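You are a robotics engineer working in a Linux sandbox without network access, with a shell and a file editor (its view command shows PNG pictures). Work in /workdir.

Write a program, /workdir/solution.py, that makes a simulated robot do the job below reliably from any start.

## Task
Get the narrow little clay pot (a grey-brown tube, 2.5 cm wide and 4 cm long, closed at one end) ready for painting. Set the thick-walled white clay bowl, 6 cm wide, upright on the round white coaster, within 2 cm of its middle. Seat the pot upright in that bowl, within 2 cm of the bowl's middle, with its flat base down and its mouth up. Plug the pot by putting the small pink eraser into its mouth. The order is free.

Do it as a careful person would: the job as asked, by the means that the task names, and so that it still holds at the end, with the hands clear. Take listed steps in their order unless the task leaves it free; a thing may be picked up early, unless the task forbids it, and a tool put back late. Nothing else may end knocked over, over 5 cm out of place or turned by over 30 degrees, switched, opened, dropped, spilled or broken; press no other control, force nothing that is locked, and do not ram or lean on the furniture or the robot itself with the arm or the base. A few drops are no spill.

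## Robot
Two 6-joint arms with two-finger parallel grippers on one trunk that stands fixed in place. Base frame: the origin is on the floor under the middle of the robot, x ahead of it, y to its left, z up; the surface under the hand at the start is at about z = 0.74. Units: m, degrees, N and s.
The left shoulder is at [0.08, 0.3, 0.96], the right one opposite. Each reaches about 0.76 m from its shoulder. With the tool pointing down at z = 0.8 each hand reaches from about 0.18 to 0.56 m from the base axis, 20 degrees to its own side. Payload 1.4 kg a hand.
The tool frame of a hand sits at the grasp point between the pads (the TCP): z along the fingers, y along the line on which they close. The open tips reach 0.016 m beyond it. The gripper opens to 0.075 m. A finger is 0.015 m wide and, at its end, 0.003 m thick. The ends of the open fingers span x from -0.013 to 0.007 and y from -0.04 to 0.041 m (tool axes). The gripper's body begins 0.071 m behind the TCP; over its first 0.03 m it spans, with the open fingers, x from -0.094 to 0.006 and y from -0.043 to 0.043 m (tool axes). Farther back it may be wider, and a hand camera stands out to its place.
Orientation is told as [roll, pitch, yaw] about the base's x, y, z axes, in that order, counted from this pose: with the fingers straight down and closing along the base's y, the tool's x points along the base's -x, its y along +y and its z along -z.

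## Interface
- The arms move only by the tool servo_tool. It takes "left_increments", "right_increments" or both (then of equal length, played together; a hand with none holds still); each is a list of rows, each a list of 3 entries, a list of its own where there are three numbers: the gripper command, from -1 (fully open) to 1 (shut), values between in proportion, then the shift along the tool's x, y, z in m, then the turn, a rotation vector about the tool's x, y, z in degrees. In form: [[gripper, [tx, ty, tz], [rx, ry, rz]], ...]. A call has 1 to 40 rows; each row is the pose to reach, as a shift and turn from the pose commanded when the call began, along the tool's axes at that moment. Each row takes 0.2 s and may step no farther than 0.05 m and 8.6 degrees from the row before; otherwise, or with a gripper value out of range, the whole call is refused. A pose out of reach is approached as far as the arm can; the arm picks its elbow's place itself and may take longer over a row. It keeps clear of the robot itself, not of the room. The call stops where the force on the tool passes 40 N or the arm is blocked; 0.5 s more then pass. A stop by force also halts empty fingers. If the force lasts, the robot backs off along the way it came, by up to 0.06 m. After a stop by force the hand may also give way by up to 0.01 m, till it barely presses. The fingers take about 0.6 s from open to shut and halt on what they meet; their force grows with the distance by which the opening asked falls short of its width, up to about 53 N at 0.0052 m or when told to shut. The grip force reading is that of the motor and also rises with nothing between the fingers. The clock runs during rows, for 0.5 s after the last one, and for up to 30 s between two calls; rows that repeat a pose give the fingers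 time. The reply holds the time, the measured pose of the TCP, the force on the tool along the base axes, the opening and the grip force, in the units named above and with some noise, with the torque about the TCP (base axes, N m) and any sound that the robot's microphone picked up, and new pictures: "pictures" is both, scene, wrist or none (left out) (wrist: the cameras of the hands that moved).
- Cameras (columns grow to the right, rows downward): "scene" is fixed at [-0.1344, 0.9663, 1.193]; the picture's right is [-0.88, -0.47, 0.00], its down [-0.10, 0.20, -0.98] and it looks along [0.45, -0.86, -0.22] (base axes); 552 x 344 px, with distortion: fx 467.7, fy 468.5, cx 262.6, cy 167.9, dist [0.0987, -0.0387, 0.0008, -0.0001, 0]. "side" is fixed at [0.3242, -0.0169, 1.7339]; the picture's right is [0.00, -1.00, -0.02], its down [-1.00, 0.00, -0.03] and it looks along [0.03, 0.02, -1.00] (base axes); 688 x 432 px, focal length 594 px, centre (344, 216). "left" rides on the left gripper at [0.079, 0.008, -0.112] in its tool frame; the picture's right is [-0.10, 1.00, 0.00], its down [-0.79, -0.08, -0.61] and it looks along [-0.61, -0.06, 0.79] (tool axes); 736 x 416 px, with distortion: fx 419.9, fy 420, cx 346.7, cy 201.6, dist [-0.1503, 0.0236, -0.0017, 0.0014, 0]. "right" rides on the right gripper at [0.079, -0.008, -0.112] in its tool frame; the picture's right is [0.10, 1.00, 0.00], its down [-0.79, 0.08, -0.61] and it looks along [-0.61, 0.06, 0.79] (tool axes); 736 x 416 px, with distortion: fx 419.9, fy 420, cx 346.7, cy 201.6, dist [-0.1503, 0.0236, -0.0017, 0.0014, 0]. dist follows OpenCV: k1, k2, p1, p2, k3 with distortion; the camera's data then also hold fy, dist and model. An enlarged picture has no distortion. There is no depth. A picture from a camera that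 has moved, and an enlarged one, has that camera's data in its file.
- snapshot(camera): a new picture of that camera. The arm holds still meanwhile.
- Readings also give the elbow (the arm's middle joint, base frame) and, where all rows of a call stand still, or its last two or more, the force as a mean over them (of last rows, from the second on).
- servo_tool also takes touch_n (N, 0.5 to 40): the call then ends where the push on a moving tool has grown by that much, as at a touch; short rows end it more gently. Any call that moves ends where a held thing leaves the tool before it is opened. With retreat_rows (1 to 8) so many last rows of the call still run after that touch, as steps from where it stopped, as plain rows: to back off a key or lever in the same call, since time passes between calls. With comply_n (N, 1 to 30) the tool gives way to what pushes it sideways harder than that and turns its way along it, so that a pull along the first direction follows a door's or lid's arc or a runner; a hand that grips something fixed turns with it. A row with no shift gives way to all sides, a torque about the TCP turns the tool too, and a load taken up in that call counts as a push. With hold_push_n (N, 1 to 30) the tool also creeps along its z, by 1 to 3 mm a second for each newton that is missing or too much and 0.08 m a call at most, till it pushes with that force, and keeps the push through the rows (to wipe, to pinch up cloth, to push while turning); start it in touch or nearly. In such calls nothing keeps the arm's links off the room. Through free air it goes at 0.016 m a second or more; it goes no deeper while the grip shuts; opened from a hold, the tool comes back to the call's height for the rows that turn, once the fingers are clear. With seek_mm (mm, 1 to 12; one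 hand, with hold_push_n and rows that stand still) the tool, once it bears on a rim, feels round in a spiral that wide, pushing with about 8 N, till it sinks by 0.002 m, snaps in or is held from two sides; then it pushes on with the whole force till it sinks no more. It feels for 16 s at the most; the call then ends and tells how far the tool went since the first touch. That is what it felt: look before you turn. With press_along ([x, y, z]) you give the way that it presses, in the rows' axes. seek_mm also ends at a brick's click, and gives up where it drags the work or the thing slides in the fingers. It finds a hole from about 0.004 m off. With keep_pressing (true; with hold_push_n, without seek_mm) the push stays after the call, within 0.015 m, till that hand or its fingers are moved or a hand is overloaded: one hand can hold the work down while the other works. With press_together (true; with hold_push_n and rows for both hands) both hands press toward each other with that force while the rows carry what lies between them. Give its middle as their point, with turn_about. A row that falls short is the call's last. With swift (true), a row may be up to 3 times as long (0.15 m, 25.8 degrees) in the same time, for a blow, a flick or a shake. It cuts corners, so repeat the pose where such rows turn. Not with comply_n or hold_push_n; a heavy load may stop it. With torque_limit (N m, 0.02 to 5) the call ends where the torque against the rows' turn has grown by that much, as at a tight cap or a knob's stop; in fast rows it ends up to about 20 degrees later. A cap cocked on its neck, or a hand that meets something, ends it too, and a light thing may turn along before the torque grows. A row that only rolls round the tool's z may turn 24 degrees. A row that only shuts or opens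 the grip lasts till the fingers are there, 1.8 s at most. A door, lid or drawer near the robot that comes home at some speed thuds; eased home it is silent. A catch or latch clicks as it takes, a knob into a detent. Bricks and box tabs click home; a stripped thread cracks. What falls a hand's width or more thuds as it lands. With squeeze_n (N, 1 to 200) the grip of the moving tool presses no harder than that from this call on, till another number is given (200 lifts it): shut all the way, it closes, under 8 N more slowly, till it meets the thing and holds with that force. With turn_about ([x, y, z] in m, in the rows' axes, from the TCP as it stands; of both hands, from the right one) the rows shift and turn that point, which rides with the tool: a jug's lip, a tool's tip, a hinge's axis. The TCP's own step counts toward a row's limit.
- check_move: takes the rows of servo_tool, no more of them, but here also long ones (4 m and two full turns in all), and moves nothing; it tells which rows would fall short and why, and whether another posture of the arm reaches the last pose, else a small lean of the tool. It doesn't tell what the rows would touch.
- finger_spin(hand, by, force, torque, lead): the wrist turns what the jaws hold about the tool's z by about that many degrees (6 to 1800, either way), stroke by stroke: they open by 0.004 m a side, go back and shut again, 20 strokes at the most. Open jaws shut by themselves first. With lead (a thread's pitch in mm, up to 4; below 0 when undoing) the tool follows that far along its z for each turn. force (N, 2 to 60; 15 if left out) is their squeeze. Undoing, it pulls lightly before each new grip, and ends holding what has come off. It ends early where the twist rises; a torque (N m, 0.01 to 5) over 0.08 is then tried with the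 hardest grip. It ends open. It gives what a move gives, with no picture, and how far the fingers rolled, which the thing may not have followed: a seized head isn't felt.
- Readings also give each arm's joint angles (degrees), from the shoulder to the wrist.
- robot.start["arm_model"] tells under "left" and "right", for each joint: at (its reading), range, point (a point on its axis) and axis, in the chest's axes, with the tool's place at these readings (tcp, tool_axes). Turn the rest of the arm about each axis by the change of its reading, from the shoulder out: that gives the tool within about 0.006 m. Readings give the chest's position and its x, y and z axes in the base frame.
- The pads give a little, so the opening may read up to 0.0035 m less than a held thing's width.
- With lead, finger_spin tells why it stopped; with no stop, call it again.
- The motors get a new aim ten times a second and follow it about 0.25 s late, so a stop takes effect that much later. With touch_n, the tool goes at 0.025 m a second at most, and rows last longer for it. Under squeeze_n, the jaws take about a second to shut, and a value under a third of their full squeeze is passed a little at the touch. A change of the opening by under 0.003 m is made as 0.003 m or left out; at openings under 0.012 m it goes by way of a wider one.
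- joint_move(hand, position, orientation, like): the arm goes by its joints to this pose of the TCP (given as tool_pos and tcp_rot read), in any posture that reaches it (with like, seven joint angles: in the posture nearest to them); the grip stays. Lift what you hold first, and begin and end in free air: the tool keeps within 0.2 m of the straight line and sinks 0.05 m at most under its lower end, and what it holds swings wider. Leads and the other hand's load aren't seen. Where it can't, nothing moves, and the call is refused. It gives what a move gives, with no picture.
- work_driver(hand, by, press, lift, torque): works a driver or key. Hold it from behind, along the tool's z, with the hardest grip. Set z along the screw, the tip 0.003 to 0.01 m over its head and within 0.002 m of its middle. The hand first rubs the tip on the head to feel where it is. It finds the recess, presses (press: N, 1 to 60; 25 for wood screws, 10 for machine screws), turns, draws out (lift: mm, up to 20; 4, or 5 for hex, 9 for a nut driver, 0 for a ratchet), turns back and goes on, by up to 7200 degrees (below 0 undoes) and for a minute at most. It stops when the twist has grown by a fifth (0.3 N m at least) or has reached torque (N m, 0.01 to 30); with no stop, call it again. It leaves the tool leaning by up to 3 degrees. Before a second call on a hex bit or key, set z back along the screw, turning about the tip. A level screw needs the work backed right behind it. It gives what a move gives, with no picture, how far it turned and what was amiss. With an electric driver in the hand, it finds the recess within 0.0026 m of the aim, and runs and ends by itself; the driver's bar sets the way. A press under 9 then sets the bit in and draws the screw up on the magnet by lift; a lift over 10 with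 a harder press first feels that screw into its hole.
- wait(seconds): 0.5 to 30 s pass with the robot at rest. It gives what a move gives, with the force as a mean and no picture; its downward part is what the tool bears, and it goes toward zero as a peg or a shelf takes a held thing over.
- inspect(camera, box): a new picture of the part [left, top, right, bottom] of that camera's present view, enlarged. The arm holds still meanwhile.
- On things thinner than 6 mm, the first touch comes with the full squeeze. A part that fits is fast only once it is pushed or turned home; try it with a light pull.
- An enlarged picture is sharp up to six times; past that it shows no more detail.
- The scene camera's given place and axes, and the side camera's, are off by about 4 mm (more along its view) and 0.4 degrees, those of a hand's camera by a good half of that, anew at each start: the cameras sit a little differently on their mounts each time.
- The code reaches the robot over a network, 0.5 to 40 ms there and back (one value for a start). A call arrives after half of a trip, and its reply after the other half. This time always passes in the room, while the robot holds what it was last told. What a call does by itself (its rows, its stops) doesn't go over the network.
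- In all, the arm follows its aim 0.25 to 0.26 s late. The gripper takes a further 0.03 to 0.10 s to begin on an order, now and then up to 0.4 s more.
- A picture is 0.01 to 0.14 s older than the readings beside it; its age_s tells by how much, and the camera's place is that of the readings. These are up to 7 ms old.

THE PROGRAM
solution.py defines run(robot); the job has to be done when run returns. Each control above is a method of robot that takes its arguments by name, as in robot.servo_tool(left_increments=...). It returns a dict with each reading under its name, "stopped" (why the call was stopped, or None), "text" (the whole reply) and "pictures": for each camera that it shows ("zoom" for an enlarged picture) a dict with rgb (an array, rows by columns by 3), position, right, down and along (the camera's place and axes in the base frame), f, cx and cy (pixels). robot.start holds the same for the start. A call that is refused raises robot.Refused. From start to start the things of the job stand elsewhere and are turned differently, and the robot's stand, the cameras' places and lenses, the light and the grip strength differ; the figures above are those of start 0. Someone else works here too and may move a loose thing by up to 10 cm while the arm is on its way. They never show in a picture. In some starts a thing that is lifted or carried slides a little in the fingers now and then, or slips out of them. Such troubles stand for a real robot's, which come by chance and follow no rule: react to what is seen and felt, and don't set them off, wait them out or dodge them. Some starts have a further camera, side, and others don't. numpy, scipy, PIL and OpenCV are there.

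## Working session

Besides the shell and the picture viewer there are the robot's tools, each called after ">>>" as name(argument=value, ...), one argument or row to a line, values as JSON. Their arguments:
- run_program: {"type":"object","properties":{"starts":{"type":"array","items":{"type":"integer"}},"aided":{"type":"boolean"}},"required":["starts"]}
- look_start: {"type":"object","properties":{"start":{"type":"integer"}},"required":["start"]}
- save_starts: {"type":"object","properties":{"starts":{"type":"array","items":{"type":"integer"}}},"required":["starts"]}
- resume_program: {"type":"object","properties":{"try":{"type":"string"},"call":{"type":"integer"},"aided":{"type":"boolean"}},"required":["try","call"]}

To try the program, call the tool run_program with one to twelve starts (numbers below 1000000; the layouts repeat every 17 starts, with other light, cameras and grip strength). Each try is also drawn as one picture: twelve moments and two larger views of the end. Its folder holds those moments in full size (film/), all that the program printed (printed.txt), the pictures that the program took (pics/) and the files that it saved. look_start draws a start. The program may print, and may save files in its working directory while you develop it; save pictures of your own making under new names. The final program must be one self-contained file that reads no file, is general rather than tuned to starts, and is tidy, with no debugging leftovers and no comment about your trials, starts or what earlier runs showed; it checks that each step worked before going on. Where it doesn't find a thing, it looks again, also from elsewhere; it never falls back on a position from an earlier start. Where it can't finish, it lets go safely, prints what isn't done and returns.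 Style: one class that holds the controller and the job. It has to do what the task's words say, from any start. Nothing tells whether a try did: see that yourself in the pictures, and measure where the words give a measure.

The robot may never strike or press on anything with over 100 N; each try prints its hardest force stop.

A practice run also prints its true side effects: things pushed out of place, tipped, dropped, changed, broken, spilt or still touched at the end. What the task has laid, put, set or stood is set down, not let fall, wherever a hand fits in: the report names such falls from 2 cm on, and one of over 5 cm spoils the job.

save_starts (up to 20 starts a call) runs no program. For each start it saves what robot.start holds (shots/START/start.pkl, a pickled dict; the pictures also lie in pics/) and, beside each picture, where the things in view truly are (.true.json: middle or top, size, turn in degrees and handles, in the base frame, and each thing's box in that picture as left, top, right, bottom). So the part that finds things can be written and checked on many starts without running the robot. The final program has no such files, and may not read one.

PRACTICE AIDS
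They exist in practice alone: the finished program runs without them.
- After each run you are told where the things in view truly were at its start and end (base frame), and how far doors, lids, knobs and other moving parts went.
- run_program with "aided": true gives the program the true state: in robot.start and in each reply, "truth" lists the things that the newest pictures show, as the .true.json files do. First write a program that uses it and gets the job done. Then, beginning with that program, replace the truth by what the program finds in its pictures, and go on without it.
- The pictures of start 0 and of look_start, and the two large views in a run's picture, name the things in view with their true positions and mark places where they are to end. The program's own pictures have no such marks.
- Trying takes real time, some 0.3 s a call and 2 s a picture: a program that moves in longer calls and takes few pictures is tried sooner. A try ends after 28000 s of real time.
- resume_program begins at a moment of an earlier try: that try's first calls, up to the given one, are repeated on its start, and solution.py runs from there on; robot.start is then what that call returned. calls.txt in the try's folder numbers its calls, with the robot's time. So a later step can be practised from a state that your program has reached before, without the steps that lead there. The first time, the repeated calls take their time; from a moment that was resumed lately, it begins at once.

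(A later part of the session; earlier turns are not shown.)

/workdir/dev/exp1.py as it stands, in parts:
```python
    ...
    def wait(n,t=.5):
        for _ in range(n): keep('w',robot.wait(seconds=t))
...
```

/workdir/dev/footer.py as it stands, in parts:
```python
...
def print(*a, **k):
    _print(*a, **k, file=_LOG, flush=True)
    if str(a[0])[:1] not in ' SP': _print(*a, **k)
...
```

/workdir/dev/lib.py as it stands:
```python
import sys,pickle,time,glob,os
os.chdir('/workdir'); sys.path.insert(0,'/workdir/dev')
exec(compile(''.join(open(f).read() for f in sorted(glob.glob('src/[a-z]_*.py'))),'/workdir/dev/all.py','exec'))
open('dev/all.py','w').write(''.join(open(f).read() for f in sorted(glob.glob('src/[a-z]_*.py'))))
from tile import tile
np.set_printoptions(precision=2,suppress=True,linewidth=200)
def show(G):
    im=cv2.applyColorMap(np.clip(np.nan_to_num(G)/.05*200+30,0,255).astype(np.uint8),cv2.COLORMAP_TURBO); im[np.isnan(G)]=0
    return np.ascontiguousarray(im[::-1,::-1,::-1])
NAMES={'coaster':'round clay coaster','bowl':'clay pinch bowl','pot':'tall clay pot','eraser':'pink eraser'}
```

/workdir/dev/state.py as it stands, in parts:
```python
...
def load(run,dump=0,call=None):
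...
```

```bash
cd /workdir && cat src/e_see.py
```

```text
    # ------------------------------------------------------------ where the hands truly are

    def joints(self, hand):
        return inverse(self.arms[hand], *read_tool(self.reading, hand))[0]

    def opening(self, hand):
        return self.reading[hand + "_grip_width"]

    def error_at(self, hand, q):
        """The shift and turn from read to true tool pose that the pictures predict at q."""
        learnt = self.errors.get(hand)
        if learnt is None:
            return np.zeros(q.shape[:-1] + (6,))
        local = (local_error(q, learnt.q) * learnt.weights).sum(-2)
        return error_modes(self.arms[hand], q) @ learnt.modes + local

    def learn_errors(self):
        for hand in HANDS:
            views = [view for view in self.views if view.hand == hand]
            errors = np.concatenate([reading_error(view)[0] for view in views])
            weights = np.linalg.solve(error_covariance(views), errors)
            self.errors[hand] = Record(q=np.array([view.q for view in views]),
                                       weights=weights.reshape(-1, 6),
                                       modes=np.concatenate([view.modes for view in views]).T @ weights)

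    def error_of(self, hand, p, R):
        return self.error_at(hand, inverse(self.arms[hand], p, R)[0])

    def as_true(self, hand, p, R):
        """The true pose of the fingers when the tool is read at this pose."""
        error = self.error_of(hand, p, R)
        R = turn_by(error[..., 3:]) @ R
        return p + error[..., :3] + R @ self.seats[hand], R

    def as_read(self, hand, p, R):
        """What the readings will say when the fingers truly have this pose."""
        read = p, R
        for _ in range(3 if p.ndim == 1 else 1):
            error = self.error_of(hand, *read)
            read = p - error[..., :3] - R @ self.seats[hand], turn_by(-error[..., 3:]) @ R
        return read

    def tool(self, hand):
        return self.as_true(hand, *read_tool(self.reading, hand))

    def holds(self, hand):
        return self.held is not None and self.held.hand == hand

    def held_pose(self):
        return in_base(self.held.grip, *self.tool(self.held.hand))

    def hand_corners(self, hand):
        p, R = self.tool(hand)
        return [p + part @ R.T for part in hand_parts(self.opening(hand))]

    # ------------------------------------------------------------ pictures

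    def mask(self, view):
        """Note what the two hands, and a thing that they hold, hide in a view."""
        own, other = self.hand_corners(view.hand)[:-3], self.hand_corners(self.other(view.hand))
        held = [] if self.held is None else [hull_points(self.held.name, self.held_pose())]
        view.parts = [faces(corners) for corners in own + other]
        view.free = mask_parts(view, own + held, 0.0035) & mask_parts(view, other, 0.012)

    def new_view(self, picture, hand):
        """A hand camera's picture, placed as well as is known before matching it."""
        view = make_view(picture, self.opening(hand))
        view.hand, view.q, view.tool = hand, self.joints(hand), read_tool(self.reading, hand)
        if view.opening > FULL_OPENING - 0.003:
            seat, share = fit_fingers(view, *view.tool)
            if share > 0.65:
                self.seat_fits[hand].append(seat)
                self.seats[hand] = np.median(self.seat_fits[hand], axis=0)
        view.modes = error_modes(self.arms[hand], view.q)
        view.read_p, view.read_R, view.located = view.p, view.R, False
        error = self.error_at(hand, view.q)
        view.R = turn_by(error[3:]) @ view.R
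        view.p = view.tool[0] + error[:3] + turn_by(error[3:]) @ (view.p - view.tool[0])
        self.mask(view)
        return view

    def locate(self, new, passes):
        """Fix the poses of new views by the table, in passes of (pitch, reach), and keep them."""
        views, first, matches = self.views + new, len(self.views), {}
        for pitch, reach in passes:
            covers = np.array([table_cover(view, 0.008, pitch) for view in views])
            for j in range(first, len(views)):
                shared = (covers[:j] & covers[j]).sum((1, 2))
                order = [i for i in np.argsort(-shared) if shared[i] > 40]
                same = [i for i in order if views[i].hand == views[j].hand]
                for i in same[:4] + [i for i in order if i not in same][:2]:
                    cells = np.argwhere(covers[i] & covers[j])
                    low, high = AREA[0] + 0.008 * (cells.min(0) - 1), AREA[0] + 0.008 * (cells.max(0) + 1)
                    match = match_table(*(flatten(views[k], pitch, low, high) for k in (i, j)),
                                        int(reach / pitch))
                    if match is not None:
                        matches[i, j] = match
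            adjust_views(views, first, matches, (27, 9, 3, 1, 1) if reach > 0.01 else (4, 1, 1))
            matches = {(i, j): match for (i, j), match in matches.items()
                       if match_misfit(views[i], views[j], match) < 1.5 * match.pitch}
        for j, view in enumerate(new, first):
            view.located = sum(len(match.rays[0]) for pair, match in matches.items() if j in pair) >= 30
        self.views += [view for view in new if view.located or not first]
        self.learn_errors()

    def enlarge(self, view, picture, target):
        """The part of a camera's view around a place, enlarged; or the view, if it is that close."""
        pixel, depth = project(view, target)
        size = np.array(picture["rgb"].shape[1::-1])
        half = size / 2 * np.clip(0.1 * view.f / depth / size[1], 1 / 6, 1)
        if half[1] > 0.3 * size[1]:
            return view
        centre = np.clip(pixel - view.centre + (picture["cx"], picture["cy"]), half, size - half)
        box = np.r_[centre - half, centre + half].astype(int).tolist()
        return make_view(self.robot.inspect(camera=view.hand, box=box)["pictures"]["zoom"])

    def look(self, hands, target):
        """Close views of a place by the cameras of these hands, with the cameras' true poses."""
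        self.note(self.robot.wait(seconds=0.5))
        pictures = [self.robot.snapshot(camera=hand)["pictures"][hand] for hand in hands]
        views = [self.new_view(picture, hand) for picture, hand in zip(pictures, hands)]
        zooms = [self.enlarge(view, picture, target) for view, picture in zip(views, pictures)]
        for k, (picture, hand, zoom) in enumerate(zip(pictures, hands, zooms)):
            view = views[k]
            self.locate([view], CLOSE_PASSES)
            if not view.located:
                view = self.new_view(picture, hand)
            self.mask(view)
            views[k] = Record(**{**vars(view), "rgb": zoom.rgb, "valid": zoom.valid, "f": zoom.f,
                                 "centre": zoom.centre})
        return views

    # ------------------------------------------------------------ finding the things

    def relief(self, *without):
        """The heights of all that is on the table, but for the things named."""
        return np.maximum(self.clutter, self.relief_of_things(*without))

    def relief_of_things(self, *without):
        return np.max([0 * self.clutter] + [heights_of(name, pose) for name, pose in self.things.items()
                                            if name not in without], axis=0)

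    def tour(self, shift):
        """Views of the whole table, by both hands."""
        views = []
        for k, (*place, yaw, pitch) in enumerate(TOUR):
            goals = {hand: (np.add(place, shift) * [1, side, 1], tool_axes(side * yaw, pitch))
                     for hand, side in zip(HANDS, (1, -1))}
            for hand in HANDS:
                if k == 0:
                    self.travel(hand, *goals[hand])
                self.grips[hand] = 1.0 if 0 < k < len(TOUR) - 1 else -1.0
            self.glide(goals, rests=4)
            for hand in HANDS:
                picture = self.note(self.robot.snapshot(camera=hand))["pictures"][hand]
                views.append(self.new_view(picture, hand))
        self.locate(views, SURVEY_PASSES)
        return views

    def survey(self):
        """Measure the relief of the table and find the things, from elsewhere if one is missing."""
        self.last_seen.update(self.things)
        for shift in TOUR_SHIFTS:
            views = self.tour(shift)
            typical, greatest = measure_relief(views)
            self.clutter, self.spots = cautious(greatest), plain_spots(views, typical, 20)
            self.things = {}
            for name in ("bowl", "coaster", self.pot, "eraser"):
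                if name in self.missing() and self.find(name, views, np.nan_to_num(typical)) and name in POTS:
                    self.check_plug(views)
            for name, pose in self.things.items():
                self.erase(name, pose)
            self.lost, self.surveyed = set(), not self.missing()
            if self.surveyed:
                return
        raise RuntimeError("could not find the " + " and the ".join(self.missing()))

    def missing(self):
        wanted = ["bowl", "coaster", self.pot] + ["eraser"] * (self.pot == "pot")
        return [name for name in wanted if name not in self.things]

    def erase(self, name, pose):
        """Take a thing out of the clutter, with its blurred border but without its neighbours."""
        top = hull_points(name, pose)[:, 2].max() - TABLE
        near = footprint(name, pose, 0.012) & (self.clutter < top + 0.008)
        neighbours = widen(np.where(near, 0, self.clutter), 0.01) * ~footprint(name, pose, 0.002)
        self.clutter = np.where(near, np.minimum(self.clutter, neighbours), self.clutter)

    def guesses(self, name, heights):
        """Poses in which a thing may be, each with a spread and with how unlikely it is."""
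        flat, perched = loose(0.003, 0.001, 1.5, 10), loose(0.004, 0.002, 8, 10)
        guesses = [(self.last_seen[name], flat, 0.1)] if name in self.last_seen else []
        under = np.zeros(heights.shape)
        if name in LONG and "coaster" in self.things:
            under = heights_of("coaster", self.things["coaster"])
        poses = likely_poses(name, heights - under, [UP], 5)
        if name in LONG:
            poses += likely_poses(name, heights - under, turn(UP, np.radians(np.arange(0, 180, 15)))[:, :, 0], 5)
            poses += [(resting(name, middle(name, pose), -pose.axis), cost + 0.15 * is_upright(pose))
                      for pose, cost in poses if name == "pot" or not is_upright(pose)]
        guesses += [(make_pose(pose.p + look_up(under, middle(name, pose)) * UP, pose.axis), flat, cost)
                    for pose, cost in poses]
        if name == "bowl" and self.last_seen:
            stack = np.where(heights > 0.032, 0.012, heights - floor_of("coaster"))
            guesses += [(make_pose(pose.p + floor_of("coaster") * UP), flat, cost)
                        for pose, cost in likely_poses(name, stack, [UP], 3)]
        if name == "coaster" and "bowl" in self.things:
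            guesses += [(resting(name, self.things["bowl"].p + step), flat, 0.2)
                        for step in 0.008 * np.array([[0, 0, 0], [1, 0, 0], [-1, 0, 0], [0, 1, 0], [0, -1, 0]])]
        support = "bowl" if name in POTS else SUPPORTS.get(name)
        if name in LONG and support in self.things:
            seat = self.seat(support)
            if look_up(widen(heights, 0.01), seat.p) > seat.p[2] - TABLE + 0.018:
                guesses += [(seat, perched, 0.2)] + [(pose, perched, 0.25) for pose in tilted(seat, 22, 6)]
                guesses += [(make_pose(pose.p + 0.01 * UP - 0.4 * height_of(name) * pose.axis * [1, 1, 0],
                                       pose.axis), perched, 0.3)
                            for degrees in (50, 75) for pose in tilted(seat, degrees, 8)]
        return guesses

    def find(self, name, views, heights):
        """Look for a thing in the views of a survey; False if it is not seen."""
        best, best_value = None, 0.0
        for pose, spread, cost in self.guesses(name, heights):
            relief = np.where(footprint(name, pose, 0.008), np.minimum(self.relief_of_things(), heights), heights)
            seeing = best_views(views, name, pose, relief, 6)
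            fit = fit_thing(name, pose, seeing, spread, relief, 0.0006)
            if name in self.last_seen:
                cost += min(3 * max(apart(fit.pose.p, self.last_seen[name].p) - 0.13, 0), 0.2)
            if fit.share > FOUND[name] and fit.share - cost > best_value:
                if name != "eraser" or is_pink(seeing, middle(name, fit.pose)):
                    best, best_value = fit.pose, fit.share - cost
        if best is not None:
            self.things[name] = best
        return best is not None

    def levelled(self, name):
        """A thing's pose with the height and the tilt that its footing gives it, if it has one."""
        pose = self.things[name]
        axis = pose.axis * ([0, 0, 1] if abs(pose.axis[2]) > 0.7 else [1, 1, 0])
        level = resting(name, middle(name, pose), unit(axis))
        for rise in (0.0, floor_of("coaster")):
            if np.linalg.norm(level.p + rise * UP - pose.p) < 0.0032 and degrees_between(level.axis, pose.axis) < 7:
                return make_pose(level.p + rise * UP, level.axis)
        return pose

    def refit(self, name, views, spread, guesses=()):
        """Measure a thing that stands or lies somewhere anew; False if it is not where it was."""
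        if self.held is not None:
            held = faces(hull_points(self.held.name, self.held_pose()))
            views = [Record(**{**vars(view), "parts": view.parts + [held]}) for view in views]
        relief = self.relief(name)
        fit = max((fit_thing(name, pose, views, spread, relief) for pose in guesses or [self.levelled(name)]),
                  key=lambda fit: fit.share)
        if fit.share < CONFIRMED[name] or fit.count < 15:
            self.lost.add(name)
            return False
        self.things[name] = fit.pose
        return True

    def check_plug(self, views):
        """Note whether the eraser is well in the pot. If it stands high there, it stays a thing of its own."""
        self.things.pop("eraser", None)
        pot = self.things[self.pot]
        relief = np.where(footprint("pot", pot, 0.008), 0, self.relief())
        facing = mouth_views(pot, views, relief)
        if not facing or "eraser" not in self.last_seen:
            return
        top = plug_top(pot, facing, relief)
        del self.things[self.pot]
        self.pot = "plugged pot" if top is not None and top < FLUSH + 0.006 * self.pressed else "pot"
        self.things[self.pot] = self.last_seen[self.pot] = pot
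        if top is not None and self.pot == "pot":
            self.things["eraser"] = make_pose(on_axis(pot, top - height_of("eraser")), pot.axis)
            if not self.refit("eraser", views, loose(0.001, 0.002, 4)):
                del self.things["eraser"]
```

```bash
cd /workdir && cat dev/footer.py dev/state.py; ls runs/023_start18 | head -50; ls dev
```

```text
# ======== development logging
import pickle as _pk, time as _tm, traceback as _tb
np.set_printoptions(precision=1, suppress=True, linewidth=200)
_LOG = open('log.txt', 'w'); _print = print
def print(*a, **k):
    _print(*a, **k, file=_LOG, flush=True)
    if str(a[0])[:1] not in ' SP': _print(*a, **k)
_D = Record(ims=[], job=None, quiet=False, truth={}, log=[], dumps=0, cmd=[])
_N = {'round clay coaster': 'coaster', 'clay pinch bowl': 'bowl', 'tall clay pot': 'pot', 'pink eraser': 'eraser'}
def _draw(view, name, pose, relief, text):
    pts, n, k = outline(name, pose, view); px = project(view, pts)[0]; seen = in_sight(view, pts, relief)
    c = project(view, middle(name, pose)); r = (radius_of(name) * 1.1 + height_of(name) * .4 + .008) * view.f / c[1]; S = 240
    s = S / 2 / r; M = np.array([[s, 0, S / 2 - s * c[0][0]], [0, s, S / 2 - s * c[0][1]]])
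    im = cv2.warpAffine(view.rgb, M, (S, S), flags=cv2.INTER_LINEAR); im = np.uint8(np.clip(im * (220 / max(np.percentile(im, 98), 1)), 0, 255))
    for p, kk, ss in zip(np.clip(px @ M[:, :2].T + M[:, 2], -999, 999), k, seen):
        cv2.circle(im, (int(p[0] * 16), int(p[1] * 16)), 12, [(0, 255, 0), (0, 255, 255), (255, 255, 0)][int(kk)] if ss else (255, 0, 0), -1, cv2.LINE_AA, 4)
    cv2.putText(im, text, (2, 13), 0, .45, (0, 0, 0), 3); cv2.putText(im, text, (2, 13), 0, .45, (255, 255, 255), 1)
    return im
_fit = fit_thing
def fit_thing(name, pose, views, spread, relief, *a, **k):
    f = _fit(name, pose, views, spread, relief, *a, **k)
    if _D.quiet: _D.cands.append(f)
    else:
        n = len(_D.ims)
        print('    fit#%d %s share %.2f n %d moved' % (n, name, f.share, f.count), (middle(name, f.pose) - middle(name, pose)) * 1e3,
              'turned %.1f tilt %.1f base' % (degrees_between(f.pose.axis, pose.axis), degrees_between(f.pose.axis, UP)), (f.pose.p - [0, 0, TABLE]) * 1e3)
        for v in views[:2]: _D.ims.append(_draw(v, name, f.pose, relief, '%d %s %.2f' % (n, v.hand[0], f.share)))
        if len(views) < 3:
            slim = [Record(**{**{q: w for q, w in vars(v).items() if q not in ('free', 'modes')}, 'rgb': cv2.imencode('.jpg', v.rgb, [cv2.IMWRITE_JPEG_QUALITY, 97])[1], 'valid': cv2.imencode('.png', v.valid)[1]}) for v in views]
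            _D.log.append((n, name, pose, slim, spread, cv2.imencode('.png', np.uint8(np.clip(relief * 1000, 0, 255)))[1], f, dict(_D.truth)))
    return f
def _wrap(name, before=None, after=None):
    old = getattr(PotJob, name)
    def new(self, *a, **k):
        s = before(self, *a, **k) if before else None
        try: r = old(self, *a, **k)
        except RuntimeError:
            if name == 'survey': after(self, None, s)
            if name == 'glide': after(self, False, s, *a)
            raise
        if after: after(self, r, s, *a, **k)
        return r
    setattr(PotJob, name, new)
def _sb(J, *a): _D.quiet = True
def _sa(J, r, s, *a):
    _D.quiet = False
    print('SURVEY', {k: (middle(k, v) * 1e3, v.axis) if not is_upright(v) else middle(k, v) * 1e3 for k, v in J.things.items()}, 'seats', {h: v * 1e3 for h, v in J.seats.items()})
    im = cv2.applyColorMap(np.clip(J.relief() / .05 * 200 + 30, 0, 255).astype(np.uint8), cv2.COLORMAP_TURBO)[::-1, ::-1]
    cv2.imwrite('relief%d.png' % _D.dumps, im)
    _pk.dump({**{k: v for k, v in vars(J).items() if k not in ('robot', 'views', 'reading')}, 'reading': {k: v for k, v in J.reading.items() if k != 'pictures'}}, open('state%d.pkl' % _D.dumps, 'wb')); _D.dumps += 1
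_wrap('survey', _sb, _sa)
def _ga(J, r, s, goals, *a, **k):
    if _D.quiet and r is None: return
    for h, (p, R) in goals.items():
        q, Q = J.tool(h); print('  glide', h[0], 'to', (p - [0, 0, TABLE]) * 1e3, 'by', (p - s[h]) * 1e3, 'miss', (q - p) * 1e3, '%.1f' % np.degrees(np.linalg.norm(rotation_vector(Q @ R.T))), 'F', np.array(J.reading[h + '_wrist_force']), 'w %.1f' % (J.opening(h) * 1e3), J.reading.get('stopped') or '', '' if r is None else 'FALSE')
_wrap('glide', lambda J, goals, *a, **k: {h: J.tool(h)[0] for h in goals}, _ga)
def _news():
    n = {k: (t['centre'], t['tilt']) for k, t in _D.truth.items() if _D.last.get(k) != (t['centre'], t['tilt'])}; _D.last.update(n); return n or ''
def _la(J, V, s, hands, *a):
    out = []
    for v, (p0, R0) in zip(V, s):
        p, R = J.tool(v.hand); out += [v.hand[0] + ('' if v.located else ' UNLOCATED'), (p - p0) * 1e3, '%.1f' % np.degrees(np.linalg.norm(rotation_vector(R @ R0.T)))]
    print('   look', *out, _news())
_D.last = {}
_wrap('look', lambda J, hands, *a: [J.tool(h) for h in hands], _la)
def _ea(J, r, s, h, p, R, *a):
    if len(_D.cmd) == s[1]: return
    q, Q = J.tool(h); print('  settle', h[0], 'by', (p - s[0]) * 1e3, 'miss', (q - p) * 1e3, '%.1f' % np.degrees(np.linalg.norm(rotation_vector(Q @ R.T))), 'calls', len(_D.cmd) - s[1])
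_wrap('settle', lambda J, h, *a: (J.tool(h)[0], len(_D.cmd)), _ea)
def _kb(J, h, p, *a): _D.trace = []; return p
def _ka(J, r, s, *a): print('  sink', None if r is None else '%.1f' % (r * 1e3), *[(t - s) * 1e3 for t in _D.trace]); _D.trace = []
_D.trace = []
_wrap('sink', _kb, _ka)
_wrap('nudge', None, lambda J, r, s, h, *a: _D.trace.append(J.tool(h)[0]))
def _pa(J, r, s, *a):
    print('PLAN', r.name, r.hand, 'lean %.0f' % np.degrees(np.arctan2(-r.grip.axis[0], -r.grip.axis[2])), 'z', np.round(r.R[:, 2], 2).tolist(), '->', 'seat' if r.stop is None else (middle(r.name, r.stop) * 1e3, r.stop.axis), 'v %.2f' % r.value, 't %.0f' % J.reading['clock'])
_wrap('next_carry', None, _pa)
_wrap('set_fingers', None, lambda J, r, s, h, o, **k: print('  fingers', h[0], '%.1f -> %.1f' % (o * 1e3, J.opening(h) * 1e3), 'force', J.reading[h + '_gripper_force'], J.reading.get('stopped') or ''))
_wrap('pick', None, lambda J, r, s, *a: print(' PICKED'))
def _ua(J, r, s, *a):
    if J.pot in J.things and J.things[J.pot].p[2] > TABLE + .01 and J.last_name == J.pot: print(' SEAT used', s * 1e3, 'base', (J.things[J.pot].p - J.things['bowl'].p) * 1e3, 'lean', np.degrees(J.things[J.pot].axis[:2]), 'true tilt', _D.truth.get('pot', {}).get('tilt'), 'bowl yaw', _D.truth.get('bowl', {}).get('yaw'))
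    else: print(' PUT')
def _ub(J): J.last_name = J.held.name; return J.level_offset
_wrap('put', _ub, _ua)
_wrap('outlook', None, lambda J, r, s, *a: print('  outlook', r and (r[0] * 1e3, r[1][:, 2])))
_wrap('press_plug', lambda J: print('PRESS'))
_wrap('destination', None, lambda J, r, s: print('  dest', r.support, r.place.p * 1e3, 'score %.2f' % r.score, 'z', np.round(r.R[:, 2], 2).tolist(), 'free %.1f' % (J.free_length() * 1e3)))
def _fb(J, *a): _D.cands = []
def _fa(J, r, s, name, *a):
    C = sorted(zip(_D.cands, _D.costs), key=lambda c: c[1] - c[0].share)
    print('   find', name, r, *['| %.2f-%.2f n%d %s t%.0f' % (f.share, c, f.count, np.int32(middle(name, f.pose) * 1e3), degrees_between(f.pose.axis, UP)) for k, (f, c) in enumerate(C) if all(np.linalg.norm(f.pose.p - g.pose.p) > .005 for g, _ in C[:k])][:3])
_D.cands = []
_wrap('find', _fb, _fa)
_wrap('guesses', None, lambda J, r, s, *a: setattr(_D, 'costs', [g[2] for g in r]))
_pt = plug_top
def plug_top(*a):
    r = _pt(*a); print('   plug top', r and round(r * 1e3, 1)); return r
class _Robot:
    def __init__(s, r): s.r = r; s.start = r.start; s.Refused = r.Refused
    def __getattr__(s, n):
        def call(**k):
            r = getattr(s.r, n)(**k)
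            for t in r.get('truth') or []:
                if t['name'] in _N: _D.truth[_N[t['name']]] = t
            _D.cmd.append((n, k, {q: w for q, w in r.items() if q not in ('pictures', 'truth')}))
            for line in r['text'].split('\n'):
                if 'heard' in line.lower(): print('  SOUND', line[:200])
                if 'leant' in line or 'out of reach' in line: print('! ' + line[:150])
            return r
        return call
_run = run
def run(robot):
    t0 = _tm.time()
    try: _run(_Robot(robot))
    except Exception: print(_tb.format_exc())
    print('time %.0f cpu %.0f' % (_tm.time() - t0, _tm.process_time()))
    for k in range(0, len(_D.ims), 48):
        ims = _D.ims[k:k + 48]; ims += [ims[0] * 0] * (-len(ims) % 8)
        cv2.imwrite('fits%d.jpg' % (k // 48), np.vstack([np.hstack(ims[i:i + 8]) for i in range(0, len(ims), 8)])[..., ::-1])
    _pk.dump(_D.log, open('fits.pkl', 'wb')); _pk.dump(_D.cmd, open('cmd.pkl', 'wb'))
from lib import *
def load(run,dump=0,call=None):
    start=pickle.load(open('/workdir/shots/%d/start.pkl'%(int(run.split('start')[1]) if int(run.split('start')[1])<37 else 0),'rb'))
    J=PotJob(Record(start=start)); S=pickle.load(open(f'/workdir/runs/{run}/state{dump}.pkl','rb')); arms=J.arms
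    J.__dict__.update(S)
    for h in HANDS: J.arms[h]=Record(**{**vars(arms[h]),**vars(S['arms'][h])})
    if call:
        C=pickle.load(open(f'/workdir/runs/{run}/cmd.pkl','rb'))
        J.reading=[c[2] for c in C[:call] if 'left_tool_pos' in c[2]][-1]
    return J
calls.txt
cmd.pkl
film
film.png
fits.pkl
fits0.jpg
fits1.jpg
fits2.jpg
log.txt
pics
printed.txt
relief0.png
relief1.png
relief2.png
relief3.png
relief4.png
relief5.png
solution.py
state0.pkl
state1.pkl
state2.pkl
state3.pkl
state4.pkl
state5.pkl
all.py
build.sh
byaw.py
calf.py
calib.py
calls.py
cams.py
collect.py
ed.py
exp1.py
exp2.py
exp3.py
exp4.py
exp5.py
exp6.py
exp7.py
find.py
fing.py
fing2.py
fit.py
footer.py
hm.py
jm.py
joints.py
kin.py
lag.py
lag2.py
lag3.py
lag4.py
lag5.py
lag6.py
lag7.py
lag8.py
lag9.py
lagdata.py
lg.sh
lib.py
list.py
loc.py
plot.py
poses.pkl
prep.py
replay.py
resurvey.py
sheet.py
state.py
sum.py
t.py
tile.py
tp2.py
tplan.py
tplug.py
z.py
```

```bash
cd /workdir && cat src/b_relief.py src/c_things.py
```

```text
# ---------------------------------------------------------------- relief of the table

def cell_centres():
    x, y = (np.arange(a + CELL / 2, b, CELL) for a, b in AREA.T)
    return np.stack(np.meshgrid(x, y, indexing="ij"), -1)


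def cell_index(points):
    """The cells under points; the border of the map continues outward."""
    return tuple(((np.clip(points[..., k], low, high - CELL / 2) - low) / CELL).astype(int)
                 for k, (low, high) in enumerate(AREA.T))


def look_up(relief, points):
    return relief[cell_index(points)]


def widen(relief, margin):
    """The greatest value within a margin of each cell."""
    cells = int(round(margin / CELL))
    disc = np.hypot(*np.mgrid[-cells:cells + 1, -cells:cells + 1]) < cells + 0.4
    return cv2.dilate(np.float32(relief), np.uint8(disc))


def stereo_depth(a, b):
    """A depth picture, looking about straight down from a, by comparison with b."""
    baseline = np.linalg.norm(b.p - a.p)
    x = unit(b.p - a.p)
    z = unit(x * x[2] - UP)
    height = a.p[2] - TABLE
    eye = Record(p=a.p, R=np.array([x, np.cross(z, x), z]).T, f=height / 0.0011, centre=np.zeros(2))
    shown = cell_centres()[::4, ::4][table_cover(a, 4 * CELL, 0.0012)]
    if len(shown) < 100:
        return None
    pixels = np.clip(project(eye, np.insert(shown, 2, TABLE, axis=1))[0], -450, 450)
    least = int(eye.f * baseline / a.p[2]) - 2
    count = 16 * int(np.ceil((eye.f * baseline / max(height - 0.2, 0.1) - least) / 16))
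    eye.centre = np.array([least + count, 0]) - pixels.min(0)
    size = (pixels.max(0) + eye.centre).astype(int)
    images, masks = [], []
    for view in (a, b):
        grid = plane_to_picture(view, view.p + eye.R @ np.r_[-eye.centre, eye.f], x, eye.R[:, 1])
        ahead = grid[2, 0] * np.arange(size[0]) + grid[2, 1] * np.arange(size[1])[:, None] > -grid[2, 2]
        free = warp(view.free, grid, size, smooth=False) * ahead
        image = warp(cv2.GaussianBlur(log_colours(view.rgb), (0, 0), 0.7), grid, size)
        images.append(np.uint8(np.clip((image - np.log(12)) * 82, 0, 255)) * free[..., None])
        masks.append(cv2.erode(free, np.ones((7, 7))) > 0)
    disparity = cv2.StereoSGBM_create(
        least, count, 5, P1=600, P2=4000, disp12MaxDiff=1, preFilterCap=31, uniquenessRatio=10,
        speckleWindowSize=80, speckleRange=2, mode=cv2.STEREO_SGBM_MODE_SGBM_3WAY
    ).compute(*images) / 16
    rows, cols = np.indices(disparity.shape)
    good = (disparity >= least) & masks[0] & masks[1][rows, np.maximum(cols - disparity.astype(int), 0)]
    eye.depth = np.float32(eye.f * baseline / np.maximum(disparity, 1) * good)
    rays = np.c_[(np.c_[cols[good], rows[good]] - eye.centre) / eye.f, np.ones(good.sum())]
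    eye.points = eye.p + rays * eye.depth[good][:, None] @ eye.R.T
    return eye


def measure_relief(views):
    """Heights above the table (NaN where none is seen): typical ones and the greatest sure ones."""
    eyes = []
    for k, a in enumerate(views):
        for b in views[:k]:
            step = b.p - a.p
            if a.hand == b.hand and 0.04 < np.linalg.norm(step) < 0.115 and abs(unit(step)[2]) < 0.4:
                eyes.append(stereo_depth(a, b))
    eyes = [eye for eye in eyes if eye is not None]
    centres = cell_centres()
    layers = np.full((len(eyes),) + centres.shape[:2], -1.0)
    for layer, eye in zip(layers, eyes):
        cells = np.floor((eye.points[:, :2] - AREA[0]) / CELL).astype(int)
        inside = ((cells >= 0) & (cells < layer.shape)).all(1) & (eye.points[:, 2] < TABLE + 0.175)
        np.maximum.at(layer, tuple(cells[inside].T), eye.points[inside, 2] - TABLE)
    raised = np.nonzero(layers > 0.012)
    points = np.c_[centres[raised[1:]], layers[raised] + TABLE]
    support, seen_through = np.zeros(len(points)), np.zeros(len(points))
    for eye in eyes:
        pixels, depth = project(eye, points)
        col, row = np.clip(np.round(pixels), 0, np.array(eye.depth.shape[::-1]) - 1).astype(int).T
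        beyond = eye.depth[row, col] - depth
        support += np.abs(beyond) < 0.005
        seen_through += beyond > 0.008
    doubtful = (support < 2) | (support < seen_through)
    layers[tuple(index[doubtful] for index in raised)] = -1
    layers = -np.sort(-layers, axis=0)
    count = (layers > -0.015).sum(0)
    typical = np.take_along_axis(layers, count[None] // 2 % len(layers), 0)[0]
    greatest = np.where(layers[0] > 0.05, layers[0], np.take_along_axis(layers, count[None] // 4, 0)[0])
    return np.where(count > 0, typical, np.nan), np.where(count > 0, greatest, np.nan)


def cautious(relief):
    """A relief to steer by. Stereo shows tall things only in part, so they are filled out, and
    wide unseen parts behind the table's front edge count as tall."""
    unseen = np.isnan(relief)
    wide = widen(widen(~unseen, 0.012) == 0, 0.012) > 0
    behind_edge = np.cumsum(~unseen, axis=0) > 20
    relief = np.nan_to_num(relief)
    tall = relief > 0.075
    labels, count = ndimage.label(widen(tall, 0.008))
    filled = np.where(tall, 0, relief)
    for cluster in (tall & (labels == k + 1) for k in range(count)):
        if cluster.sum() > 20:
            hull = cv2.convexHull(np.int32(np.argwhere(cluster)[:, ::-1]))
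            inside = widen(cv2.fillConvexPoly(np.zeros(relief.shape), hull, 1), 0.014) > 0
            filled[inside] = min(1.4 * np.percentile(relief[cluster], 90), TALL)
    gap, nearest = ndimage.distance_transform_edt(unseen, CELL, return_indices=True)
    guessed = np.maximum(filled, widen(filled, 0.004)[tuple(nearest)] * (gap < 0.016))
    return np.where(wide & behind_edge, TALL, np.where(unseen, guessed, filled))


def plain_spots(views, relief, count):
    """Places apart from each other where the table is bare and free of marks, the best first."""
    grid = np.r_[AREA[0] + CELL / 2, TABLE], [0, CELL, 0], [CELL, 0, 0]
    pictures = [np.where(table_cover(view, CELL, 0.001)[..., None],
                         warp(log_colours(view.rgb), plane_to_picture(view, *grid), relief.shape[::-1]),
                         np.nan) for view in views]
    marks = np.nan_to_num([np.linalg.norm(cv2.Laplacian(cv2.blur(picture, (2, 2)), -1), axis=2)
                           for picture in pictures], nan=-1)
    marks = marks.clip(0).sum(0) / np.maximum((marks >= 0).sum(0), 1)
    unseen = widen(widen(~np.isnan(relief), 0.006) == 0, 0.056) > 0
    heights = np.nan_to_num(relief)
    cost = 3 * widen(marks, 0.026) + 100 * widen(cv2.blur(heights, (5, 5)), 0.026) + 10 * widen(heights, 0.06)
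    from_tall = ndimage.distance_transform_edt(cautious(relief) < 0.075, CELL)
    cost += 20 * (0.14 - from_tall).clip(0) + 2 * (widen(heights, 0.036) > 0.008)
    cost[unseen | (widen(heights, 0.026) > 0.008) | (from_tall < 0.07)] = np.inf
    centres, spots = cell_centres(), []
    cost[(centres[..., 0] > 0.64) | (np.abs(centres[..., 1]) > 0.32)] = np.inf
    while len(spots) < count and np.isfinite(cost.min()):
        spots.append((centres.reshape(-1, 2)[cost.argmin()], cost.min()))
        cost[np.linalg.norm(centres - spots[-1][0], axis=2) < 0.04] = np.inf
    return spots


def clearance(relief):
    """A function that tells, up to 24 mm, how far points keep from the relief."""
    widths = [0.0, 0.002, 0.004, 0.006, 0.008, 0.012, 0.018, 0.024]
    relief = np.where(relief < 0.0045, -0.004, relief)
    layers = [widen(relief, width).ravel() for width in widths]

    def of(points):
        cells = np.ravel_multi_index(cell_index(points), relief.shape)
        height, gap = np.float32(points[..., 2] - TABLE), np.float32(widths[-1])
        for layer, beside in zip(layers, [-1.0] + widths):
            gap = np.minimum(gap, np.maximum(height - layer[cells], beside))
        return gap
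    return of


# ---------------------------------------------------------------- things

def height_of(name):
    return SHAPES[name].parts[-1][-1][1] / 1000


def radius_of(name):
    return max(r for part in SHAPES[name].parts for r, _ in part) / 1000


def extent(name):
    return max(radius_of(name), height_of(name) / 2)


def floor_of(name):
    return SHAPES[name].hollow[0][1] / 1000


def make_pose(p, axis=UP):
    """A thing's pose: the middle of its base, and the axis from there to its top."""
    return Record(p=np.array(p, float), axis=unit(np.array(axis, float)))


def on_axis(pose, height):
    return pose.p + height * pose.axis


def middle(name, pose):
    return on_axis(pose, height_of(name) / 2)


def resting(name, place, axis=UP):
    """The pose of a thing that rests on the table with its middle over a place."""
    rise = height_of(name) / 2 if abs(axis[2]) > 0.7 else radius_of(name) - 0.0004
    return make_pose(np.r_[place[:2], TABLE + rise] - height_of(name) / 2 * np.array(axis), axis)


def tilted(pose, degrees, count):
    """Poses that lean by so many degrees from a pose, each to another side."""
    sides = turn(pose.axis, np.linspace(0, 2 * np.pi, count, endpoint=False)) @ frame(pose.axis)[:, 0]
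    return [make_pose(pose.p, axis) for axis in turn(sides, np.radians(degrees)) @ pose.axis]


def lathe(profile, pose, count=48):
    """Rings of points around a pose's axis, for a profile in mm."""
    r, h = np.array(profile, float).T[:, :, None] / 1000
    angle = np.linspace(0, 2 * np.pi, count, endpoint=False)
    local = np.stack([r * np.cos(angle), r * np.sin(angle), h + 0 * angle], -1)
    return pose.p + local @ frame(pose.axis).T


def hull_points(name, pose):
    return lathe(np.concatenate(SHAPES[name].parts), pose, 24).reshape(-1, 3)


def resample(line, lengths, spacing):
    """Evenly spaced points along a line whose pieces have the given lengths."""
    along = np.r_[0, np.cumsum(lengths)]
    even = np.arange(spacing / 2, along[-1], spacing)
    return np.stack([np.interp(even, along, column) for column in line.T], -1)


def heights_of(name, pose):
    """A relief that holds only this thing."""
    shape = SHAPES[name]
    profile = np.array([(0, 0)] + sum(shape.parts, []) + shape.hollow[::-1], float)
    profile = np.vstack([profile, (0, profile[-1, 1])])
    profile = resample(profile, np.linalg.norm(np.diff(profile, axis=0), axis=1), 1.0)
    points = lathe(profile, pose, 180).reshape(-1, 3)
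    relief = np.zeros(cell_centres().shape[:2])
    np.maximum.at(relief, cell_index(points), points[:, 2] - TABLE)
    return relief


def footprint(name, pose, margin):
    return widen(heights_of(name, pose), margin) > 0


def outline(name, pose, view):
    """Points on a thing's edges as the view sees them, with their normals there and kinds."""
    shape, pieces, hulls = SHAPES[name], [], []
    spacing = 0.06 * radius_of(name) + 0.0005

    def add(line, kind, shown):
        """A closed line whose outside lies to the right in the picture."""
        pixels, depth = project(view, np.vstack([line, line[:1]]))
        lengths = np.linalg.norm(np.diff(pixels, axis=0), axis=1) * depth.mean() / view.f
        even = resample(np.c_[np.vstack([line, line[:1]]), pixels], lengths, spacing)
        tangents = unit(np.roll(even[:, 3:], -1, 0) - np.roll(even[:, 3:], 1, 0))
        normals = tangents[:, ::-1] * [1, -1]
        normals *= np.sign(((even[:, 3:] - even[:, 3:].mean(0)) * normals).sum())
        keep = shown(even[:, :3], even[:, 3:])
        pieces.append(np.c_[even[:, :3], normals, np.full(len(even), kind)][keep])

    for part in shape.parts:
        points = lathe(part, pose).reshape(-1, 3)
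        pixels = np.float32(project(view, points)[0])
        corners = cv2.convexHull(pixels, returnPoints=False)[:, 0]
        hulls.append((points[corners], pixels[corners]))
    for line, _ in hulls[:2]:
        add(line, STEP, lambda points, pixels: np.array([
            all(cv2.pointPolygonTest(other, tuple(pixel), False) < 0
                for other_line, other in hulls if other_line is not line) for pixel in pixels], bool))
    for radius, height, (outward, upward), kind in shape.rings:
        def facing(points, pixels):
            normals = outward * unit(points - on_axis(pose, height / 1000)) + upward * pose.axis
            return (unit(normals) * unit(view.p - points)).sum(1) > 0.3
        add(lathe([(radius, height)], pose)[0], kind, facing)
    pieces = np.vstack(pieces)
    return pieces[:, :3], pieces[:, 3:5], pieces[:, 5]


def over_relief(eyes, points, relief):
    """Which lines from eyes to points pass over the relief."""
    steps = np.arange(0.004, 0.15, 0.003)[:, None]
    rays = points[..., None, :] + unit(eyes - points)[..., None, :] * steps
    ahead = steps[:, 0] < np.linalg.norm(eyes - points, axis=-1)[..., None] - 0.03
    return (look_up(relief, rays) * ahead < np.maximum(rays[..., 2] - TABLE, 0.01)).all(-1)


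def in_sight(view, points, relief):
    """Which points the view shows, hidden neither by a hand nor by the relief."""
    pixels, depth = project(view, points)
    inside = (sample(view.valid, pixels, smooth=False) > 0) & (depth > 0.03)
    return inside & over_relief(view.p, points, relief) & ~blocked(view.parts, view.p, points, 0.0007)


def find_edges(view, points, normals, kinds, reach):
    """The four clearest edges across each point: offsets (m), weights, and change with a shift."""
    pixels, depth = project(view, points)
    scale = view.f / depth.mean()
    step = max(0.7, 0.00015 * scale)
    offsets = step * np.arange(-int(reach * scale / step) - 3, int(reach * scale / step) + 4)
    tangents = normals[:, ::-1] * [1, -1]
    grid = pixels[:, None] + normals[:, None] * offsets[:, None]
    colours = np.mean([log_colours(sample(view.rgb, grid + tangents[:, None] * side * scale))
                       for side in np.linspace(-0.0008, 0.0008, 7)], 0)
    slope = ndimage.gaussian_filter1d(colours, 1.3, 1, order=1)
    tint = slope - slope.mean(2, keepdims=True)
    strength = np.sqrt(slope.mean(2) ** 2 + 3 * (tint ** 2).sum(2))
    strength[kinds == DARK_INSIDE] = slope.mean(2)[kinds == DARK_INSIDE]
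    width = max(1.3, 0.0004 * scale / step)
    line = ndimage.gaussian_filter1d(colours.mean(2), width, 1, order=2) * width
    strength[kinds == DARK_LINE] = line[kinds == DARK_LINE]
    strength = np.maximum(strength, 0)
    sharp = strength - 0.7 * ndimage.uniform_filter1d(strength, 13, 1)
    before, at, after = strength[:, :-2], strength[:, 1:-1], strength[:, 2:]
    peaks = np.maximum(sharp[:, 1:-1], 0) * ((at > before) & (at >= after))
    peaks *= sample(view.valid, grid[:, 1:-1], smooth=False)
    between = 0.5 * (before - after) / np.minimum(before + after - 2 * at, -1e-9)
    best = np.argsort(-peaks, 1)[:, :4]
    weights = np.take_along_axis(peaks, best, 1) ** 2
    places = np.take_along_axis(offsets[1:-1] + step * np.clip(between, -1, 1), best, 1)
    across = np.c_[normals, -(normals * (pixels - view.centre)).sum(1) / view.f] @ view.R.T
    return places * depth[:, None] / view.f, weights / (weights + 0.008 ** 2), across


def match_edges(offsets, weights, change, start, tolerance, search):
    """The parameters (in standard deviations of their prior) that put most points on edges."""
    def nearness(moves, width):
        gaps = offsets - ((moves - start) @ change.T)[..., None]
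        return weights * np.exp(-0.5 * (gaps / width) ** 2)

    def value(moves, width):
        return 4 * worth * nearness(moves, width).max(-1).sum(-1) - 0.5 * (moves ** 2).sum(-1)

    def refine(moves):
        weighted = change.T * worth / tolerance ** 2
        for width in tolerance * np.array([2, 2, 1.5, 1.5, 1, 1, 1, 1]):
            shares = nearness(moves, width)
            shares /= shares.sum(1, keepdims=True) + 0.15
            moves = np.linalg.solve((weighted * shares.sum(1)) @ change + np.eye(len(start)),
                                    weighted @ (shares * (offsets + (change @ start)[:, None])).sum(1))
        return moves

    worth = 0.3 * min(1.0, 60 / len(offsets))
    starts = [start]
    if search:
        trials = np.random.default_rng(0).normal(size=(800, len(start))) * 1.3
        starts += list(trials[np.argsort(-value(trials, 2 * tolerance))[:6]])
    best = max(map(refine, starts), key=lambda moves: value(moves, tolerance))
    return best, nearness(best, tolerance).max(1)


def fit_thing(name, pose, views, spread, relief, slack=0.0003):
    """The pose that fits the views, the share of its edges that are found, and their count.

    The columns of spread are the likely shifts of the thing's middle, and turns about it."""
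    moves, fitted = np.zeros(spread.shape[1]), pose
    tolerance = np.hypot(slack, SHAPES[name].roughness / 1000)
    for search in (True, False, False):
        found = []
        for view in views:
            points, normals, kinds = outline(name, fitted, view)
            seen = in_sight(view, points, relief)
            if seen.sum() > 5:
                reach = 3 * tolerance + (2.5 * np.abs(spread[:3]).max() if search else 0.0005)
                offsets, weights, across = find_edges(view, points[seen], normals[seen], kinds[seen], reach)
                levers = np.cross(points[seen] - middle(name, fitted), across)
                found.append((offsets, weights, np.c_[across, levers] @ spread))
        if not found:
            return Record(pose=pose, share=0.0, count=0)
        moves, hits = match_edges(*map(np.concatenate, zip(*found)), moves, tolerance, search)
        step = spread @ moves
        axis = turn_by(step[3:]) @ pose.axis
        fitted = make_pose(middle(name, pose) + step[:3] - axis * height_of(name) / 2, axis)
    return Record(pose=fitted, share=hits.mean(), count=len(hits))


def loose(shift, rise, tilt, yaw=0.0):
    """A spread for a fit in the base frame; angles in degrees."""
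    return np.diag(np.r_[shift, shift, rise, np.radians([tilt, tilt, yaw])])


def likely_poses(name, relief, axes, count):
    """Resting poses of a thing, with one of these axes, that the relief looks most like, and their costs."""
    centre = cell_centres()[100, 100]
    half = int((extent(name) + 0.01) / CELL)
    crop = (slice(100 - half, 101 + half),) * 2
    relief = np.float32(np.pad(np.clip(np.nan_to_num(relief), 0, height_of(name) + 0.012), half))
    costs = []
    for axis in axes:
        pose = resting(name, centre, axis)
        model = cv2.morphologyEx(heights_of(name, pose), cv2.MORPH_CLOSE, np.ones((9, 9)))[crop]
        model = cv2.GaussianBlur(cv2.dilate(model, np.ones((3, 3))) + model, (0, 0), 0.8) / 2
        weight = 0.4 * footprint(name, pose, 0)[crop] + 0.6 * footprint(name, pose, 0.01)[crop]
        costs.append(cv2.matchTemplate(relief, np.float32(model), cv2.TM_SQDIFF, mask=np.float32(weight))
                     / ((model * weight) ** 2).sum())
    cost = np.min(costs, 0)
    dips = np.argwhere(cost == ndimage.minimum_filter(cost, 9))
    dips = dips[np.argsort(cost[tuple(dips.T)])[:count]]
    return [(resting(name, cell_centres()[i, j], axes[np.argmin([c[i, j] for c in costs])]), cost[i, j])
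            for i, j in dips]


def fit_fingers(view, p, R):
    """The shift of the open fingers, in the tool's axes, from where their camera expects them."""
    edges = np.array([np.linspace(*finger_points(edge, side, view.opening), 10)
                      for side in (-1, 1) for edge in FINGER_EDGES])
    moves, spread = np.zeros(3), 0.002
    for search in (True, False, False):
        points = p + (edges + spread * moves) @ R.T
        normals = unit(np.gradient(project(view, points)[0], axis=1))[..., ::-1] * [1, -1]
        offsets, weights, across = find_edges(view, points.reshape(-1, 3), normals.reshape(-1, 2),
                                              np.full(edges[..., 0].size, STEP), 0.008)
        moves, hits = match_edges(offsets, weights, spread * across @ R, moves, 0.0003, search)
    return spread * moves, hits.mean()


def best_views(views, name, pose, relief, count):
    """The views that show a thing most fully and largest."""
    size = np.array([radius_of(name), height_of(name)]) * 1000
    points = lathe([size * (1, 0.4), size * (1, 0.9)], pose, 8).reshape(-1, 3)
    worth = [in_sight(view, points, relief).mean() * view.f / np.linalg.norm(view.p - pose.p)
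             for view in views]
    return [views[i] for i in np.argsort(worth)[::-1][:count] if worth[i] > 0]


def redness(view, points, size):
    """How much redder than the picture as a whole patches of this size around points look."""
    pixels, depth = project(view, points)
    patches = pixels[:, None] + np.mgrid[-2:3, -2:3].reshape(2, -1).T * size / 4 * view.f / depth.mean()
    here, around = log_colours(sample(view.rgb, patches)), log_colours(view.rgb[::8, ::8].copy())
    return np.median(here @ [1, -1, 0], axis=1) - np.median(around @ [1, -1, 0])


def is_pink(views, point):
    return bool(views) and np.median([redness(view, point[None], 0.005) for view in views]) > PINK


def mouth_views(pot, views, relief):
    """The views that look into a pot's mouth."""
    points = on_axis(pot, np.arange(0.040, 0.045, 0.001)[:, None])
    return [view for view in views
            if unit(view.p - points[0]) @ pot.axis > 0.1 and in_sight(view, points, relief).all()]


def plug_top(pot, views, relief):
    """How far from a pot's base the pink in its mouth ends; None if the mouth is not pink."""
    points = on_axis(pot, np.arange(0.040, 0.075, 0.001)[:, None])
    mouths, tops = [], []
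    for view in views:
        red, steepness = redness(view, points, 0.002), unit(view.p - points[0]) @ pot.axis
        mouths.append(red[:2].mean())
        pink = np.cumprod(red > 0.5 * mouths[-1]).sum()
        if mouths[-1] > PINK and steepness < 0.92 and in_sight(view, points[:pink + 2], relief).all():
            tops.append(0.0395 + pink / 1000 - 0.006 * np.tan(np.arcsin(steepness)))
    return np.percentile(tops, 25) if tops and np.median(mouths) > PINK else None
```

```bash
cd /workdir && python - <<'E'
import pickle,numpy as np
C=pickle.load(open('runs/023_start18/cmd.pkl','rb'))
for i,(n,k,r) in enumerate(C):
    if 125<i<175:
        print(i+1,n,[ (q,len(v)) for q,v in k.items() if 'incr' in q], k.get('squeeze_n',''), r.get('clock'), r.get('left_tool_pos'), r.get('left_grip_width'), r.get('left_gripper_force'), (r.get('stopped') or '')[:60])
E
sed -n 1,5p runs/023_start18/calls.txt; ls runs/023_start18/pics | wc -l
```

```text
127 servo_tool [('left_increments', 3)]  179.3 [0.5755, 0.2106, 0.8471] 0.0727 0.1 
128 servo_tool [('left_increments', 5)]  180.9 [0.4794, 0.2343, 0.8091] 0.0727 0.1 
129 wait []  181.9 [0.4793, 0.2343, 0.8091] 0.0727 0.0 
130 snapshot []  None None None None 
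131 inspect []  None None None None 
132 servo_tool [('left_increments', 4)]  184.9 [0.479, 0.2356, 0.7827] 0.0727 0.0 
133 wait []  185.9 [0.479, 0.2358, 0.7827] 0.0727 0.0 
134 snapshot []  None None None None 
135 servo_tool [('left_increments', 3)]  188.5 [0.4788, 0.2362, 0.7644] 0.0727 0.1 
136 wait []  189.5 [0.4788, 0.2367, 0.7644] 0.0727 0.0 
137 snapshot []  None None None None 
138 servo_tool [('left_increments', 1)]  191.4 [0.4781, 0.2367, 0.7648] 0.0727 0.1 
139 servo_tool [('left_increments', 3)] 20 193.8 [0.4786, 0.2367, 0.7647] 0.0574 16.1 
140 servo_tool [('left_increments', 4)]  195.1 [0.4779, 0.2366, 0.783] 0.0574 15.8 
141 wait []  196.1 [0.478, 0.2366, 0.783] 0.0574 16.5 
142 snapshot []  None None None None 
143 servo_tool [('left_increments', 2)]  198.5 [0.4769, 0.237, 0.7912] 0.0574 16.3 
144 servo_tool [('left_increments', 10)]  201.1 [0.4894, 0.114, 0.7937] 0.0401 0.2 stopped in row 8 (left hand): the held thing left the tool; 
145 servo_tool [('left_increments', 1)]  201.8 [0.4899, 0.1134, 0.7938] 0.0281 0.0 
146 servo_tool [('left_increments', 3)]  203.1 [0.4894, 0.1133, 0.7938] 0.0551 0.1 
147 servo_tool [('left_increments', 7)]  205.0 [0.4907, 0.1129, 0.8389] 0.0551 0.1 
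148 servo_tool [('left_increments', 10)]  207.6 [0.431, 0.281, 0.99] 0.0551 0.0 
149 servo_tool [('right_increments', 5)]  209.2 [0.431, 0.281, 0.9901] 0.0551 0.2 
150 servo_tool [('left_increments', 5), ('right_increments', 5)]  210.7 [0.4308, 0.2808, 0.9877] 0.0751 0.1 
151 snapshot []  None None None None 
152 snapshot []  None None None None 
153 servo_tool [('left_increments', 8), ('right_increments', 8)]  213.3 [0.3397, 0.2914, 0.9801] 0.0391 0.1 
154 snapshot []  None None None None 
155 snapshot []  None None None None 
156 servo_tool [('left_increments', 7), ('right_increments', 7)]  215.3 [0.338, 0.2162, 0.9774] 0.0079 0.2 
157 snapshot []  None None None None 
158 snapshot []  None None None None 
159 servo_tool [('left_increments', 7), ('right_increments', 7)]  217.3 [0.3478, 0.1407, 0.9775] 0.0 0.1 
160 snapshot []  None None None None 
161 snapshot []  None None None None 
162 servo_tool [('left_increments', 7), ('right_increments', 7)]  219.3 [0.428, 0.13, 0.9894] 0.0 0.0 
163 snapshot []  None None None None 
164 snapshot []  None None None None 
165 servo_tool [('left_increments', 7), ('right_increments', 7)]  221.3 [0.4303, 0.2069, 0.992] 0.0 0.1 
166 snapshot []  None None None None 
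167 snapshot []  None None None None 
168 servo_tool [('left_increments', 9), ('right_increments', 9)]  223.7 [0.5154, 0.1251, 1.0018] 0.0 0.0 
169 snapshot []  None None None None 
170 snapshot []  None None None None 
171 servo_tool [('left_increments', 8), ('right_increments', 8)]  225.9 [0.5208, 0.1964, 1.0016] 0.0 0.0 
172 snapshot []  None None None None 
173 snapshot []  None None None None 
174 servo_tool [('left_increments', 7), ('right_increments', 7)]  227.9 [0.5201, 0.2658, 1.0001] 0.0745 0.1 
175 snapshot []  None None None None 
1 1.6 s servo_tool
2 2.8 s servo_tool
3 4.2 s servo_tool
4 5.3 s servo_tool
5 6.8 s servo_tool
424
```

View /workdir/runs/023_start18/fits0.jpg

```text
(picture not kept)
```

```bash
cd /workdir && cp -r src src_023 && cat > dev/exp8.py <<'E'
import numpy as np
from scipy.spatial.transform import Rotation
DEEPER=0.0
SQ=20
DOWN=np.diag([-1.,1,-1])
def run(robot):
    r=robot.start
    r=robot.wait(seconds=0.5)
    R=Rotation.from_euler('xyz',r['left_tcp_rot'],degrees=True).as_matrix()@DOWN
    g=[-0.952]
    def go(d,n,**k):
        rows=[[g[0],(np.array(d)*(i+1)/n@R).tolist(),[0,0,0]] for i in range(n)]
        r=robot.servo_tool(left_increments=rows,pictures='wrist',**k)
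        t=[t for t in r.get('truth',[]) if 'pinch bowl' in t['name']]
        p=np.array(r['left_tool_pos'])
        print('%.1f'%r['clock'],np.round(p*1e3),r['left_grip_width'],r['left_gripper_force'],t and (np.round((np.array(t[0]['centre'])-p)*1e3),t[0]['tilt'],t[0]['yaw']),(r['stopped'] or '')[:50])
        return r['stopped']
    if DEEPER: go([0,0,-DEEPER],2)
    g[0]=1
    go([0,0,0],3,squeeze_n=SQ)
    go([0,0,0.03],4)
    for k in range(3):
        for s in (1,1,1,-1,-1,-1):
            if go([0,s*0.03,0],2): return
E
cp dev/exp8.py solution.py
```

```text
(no output)
```

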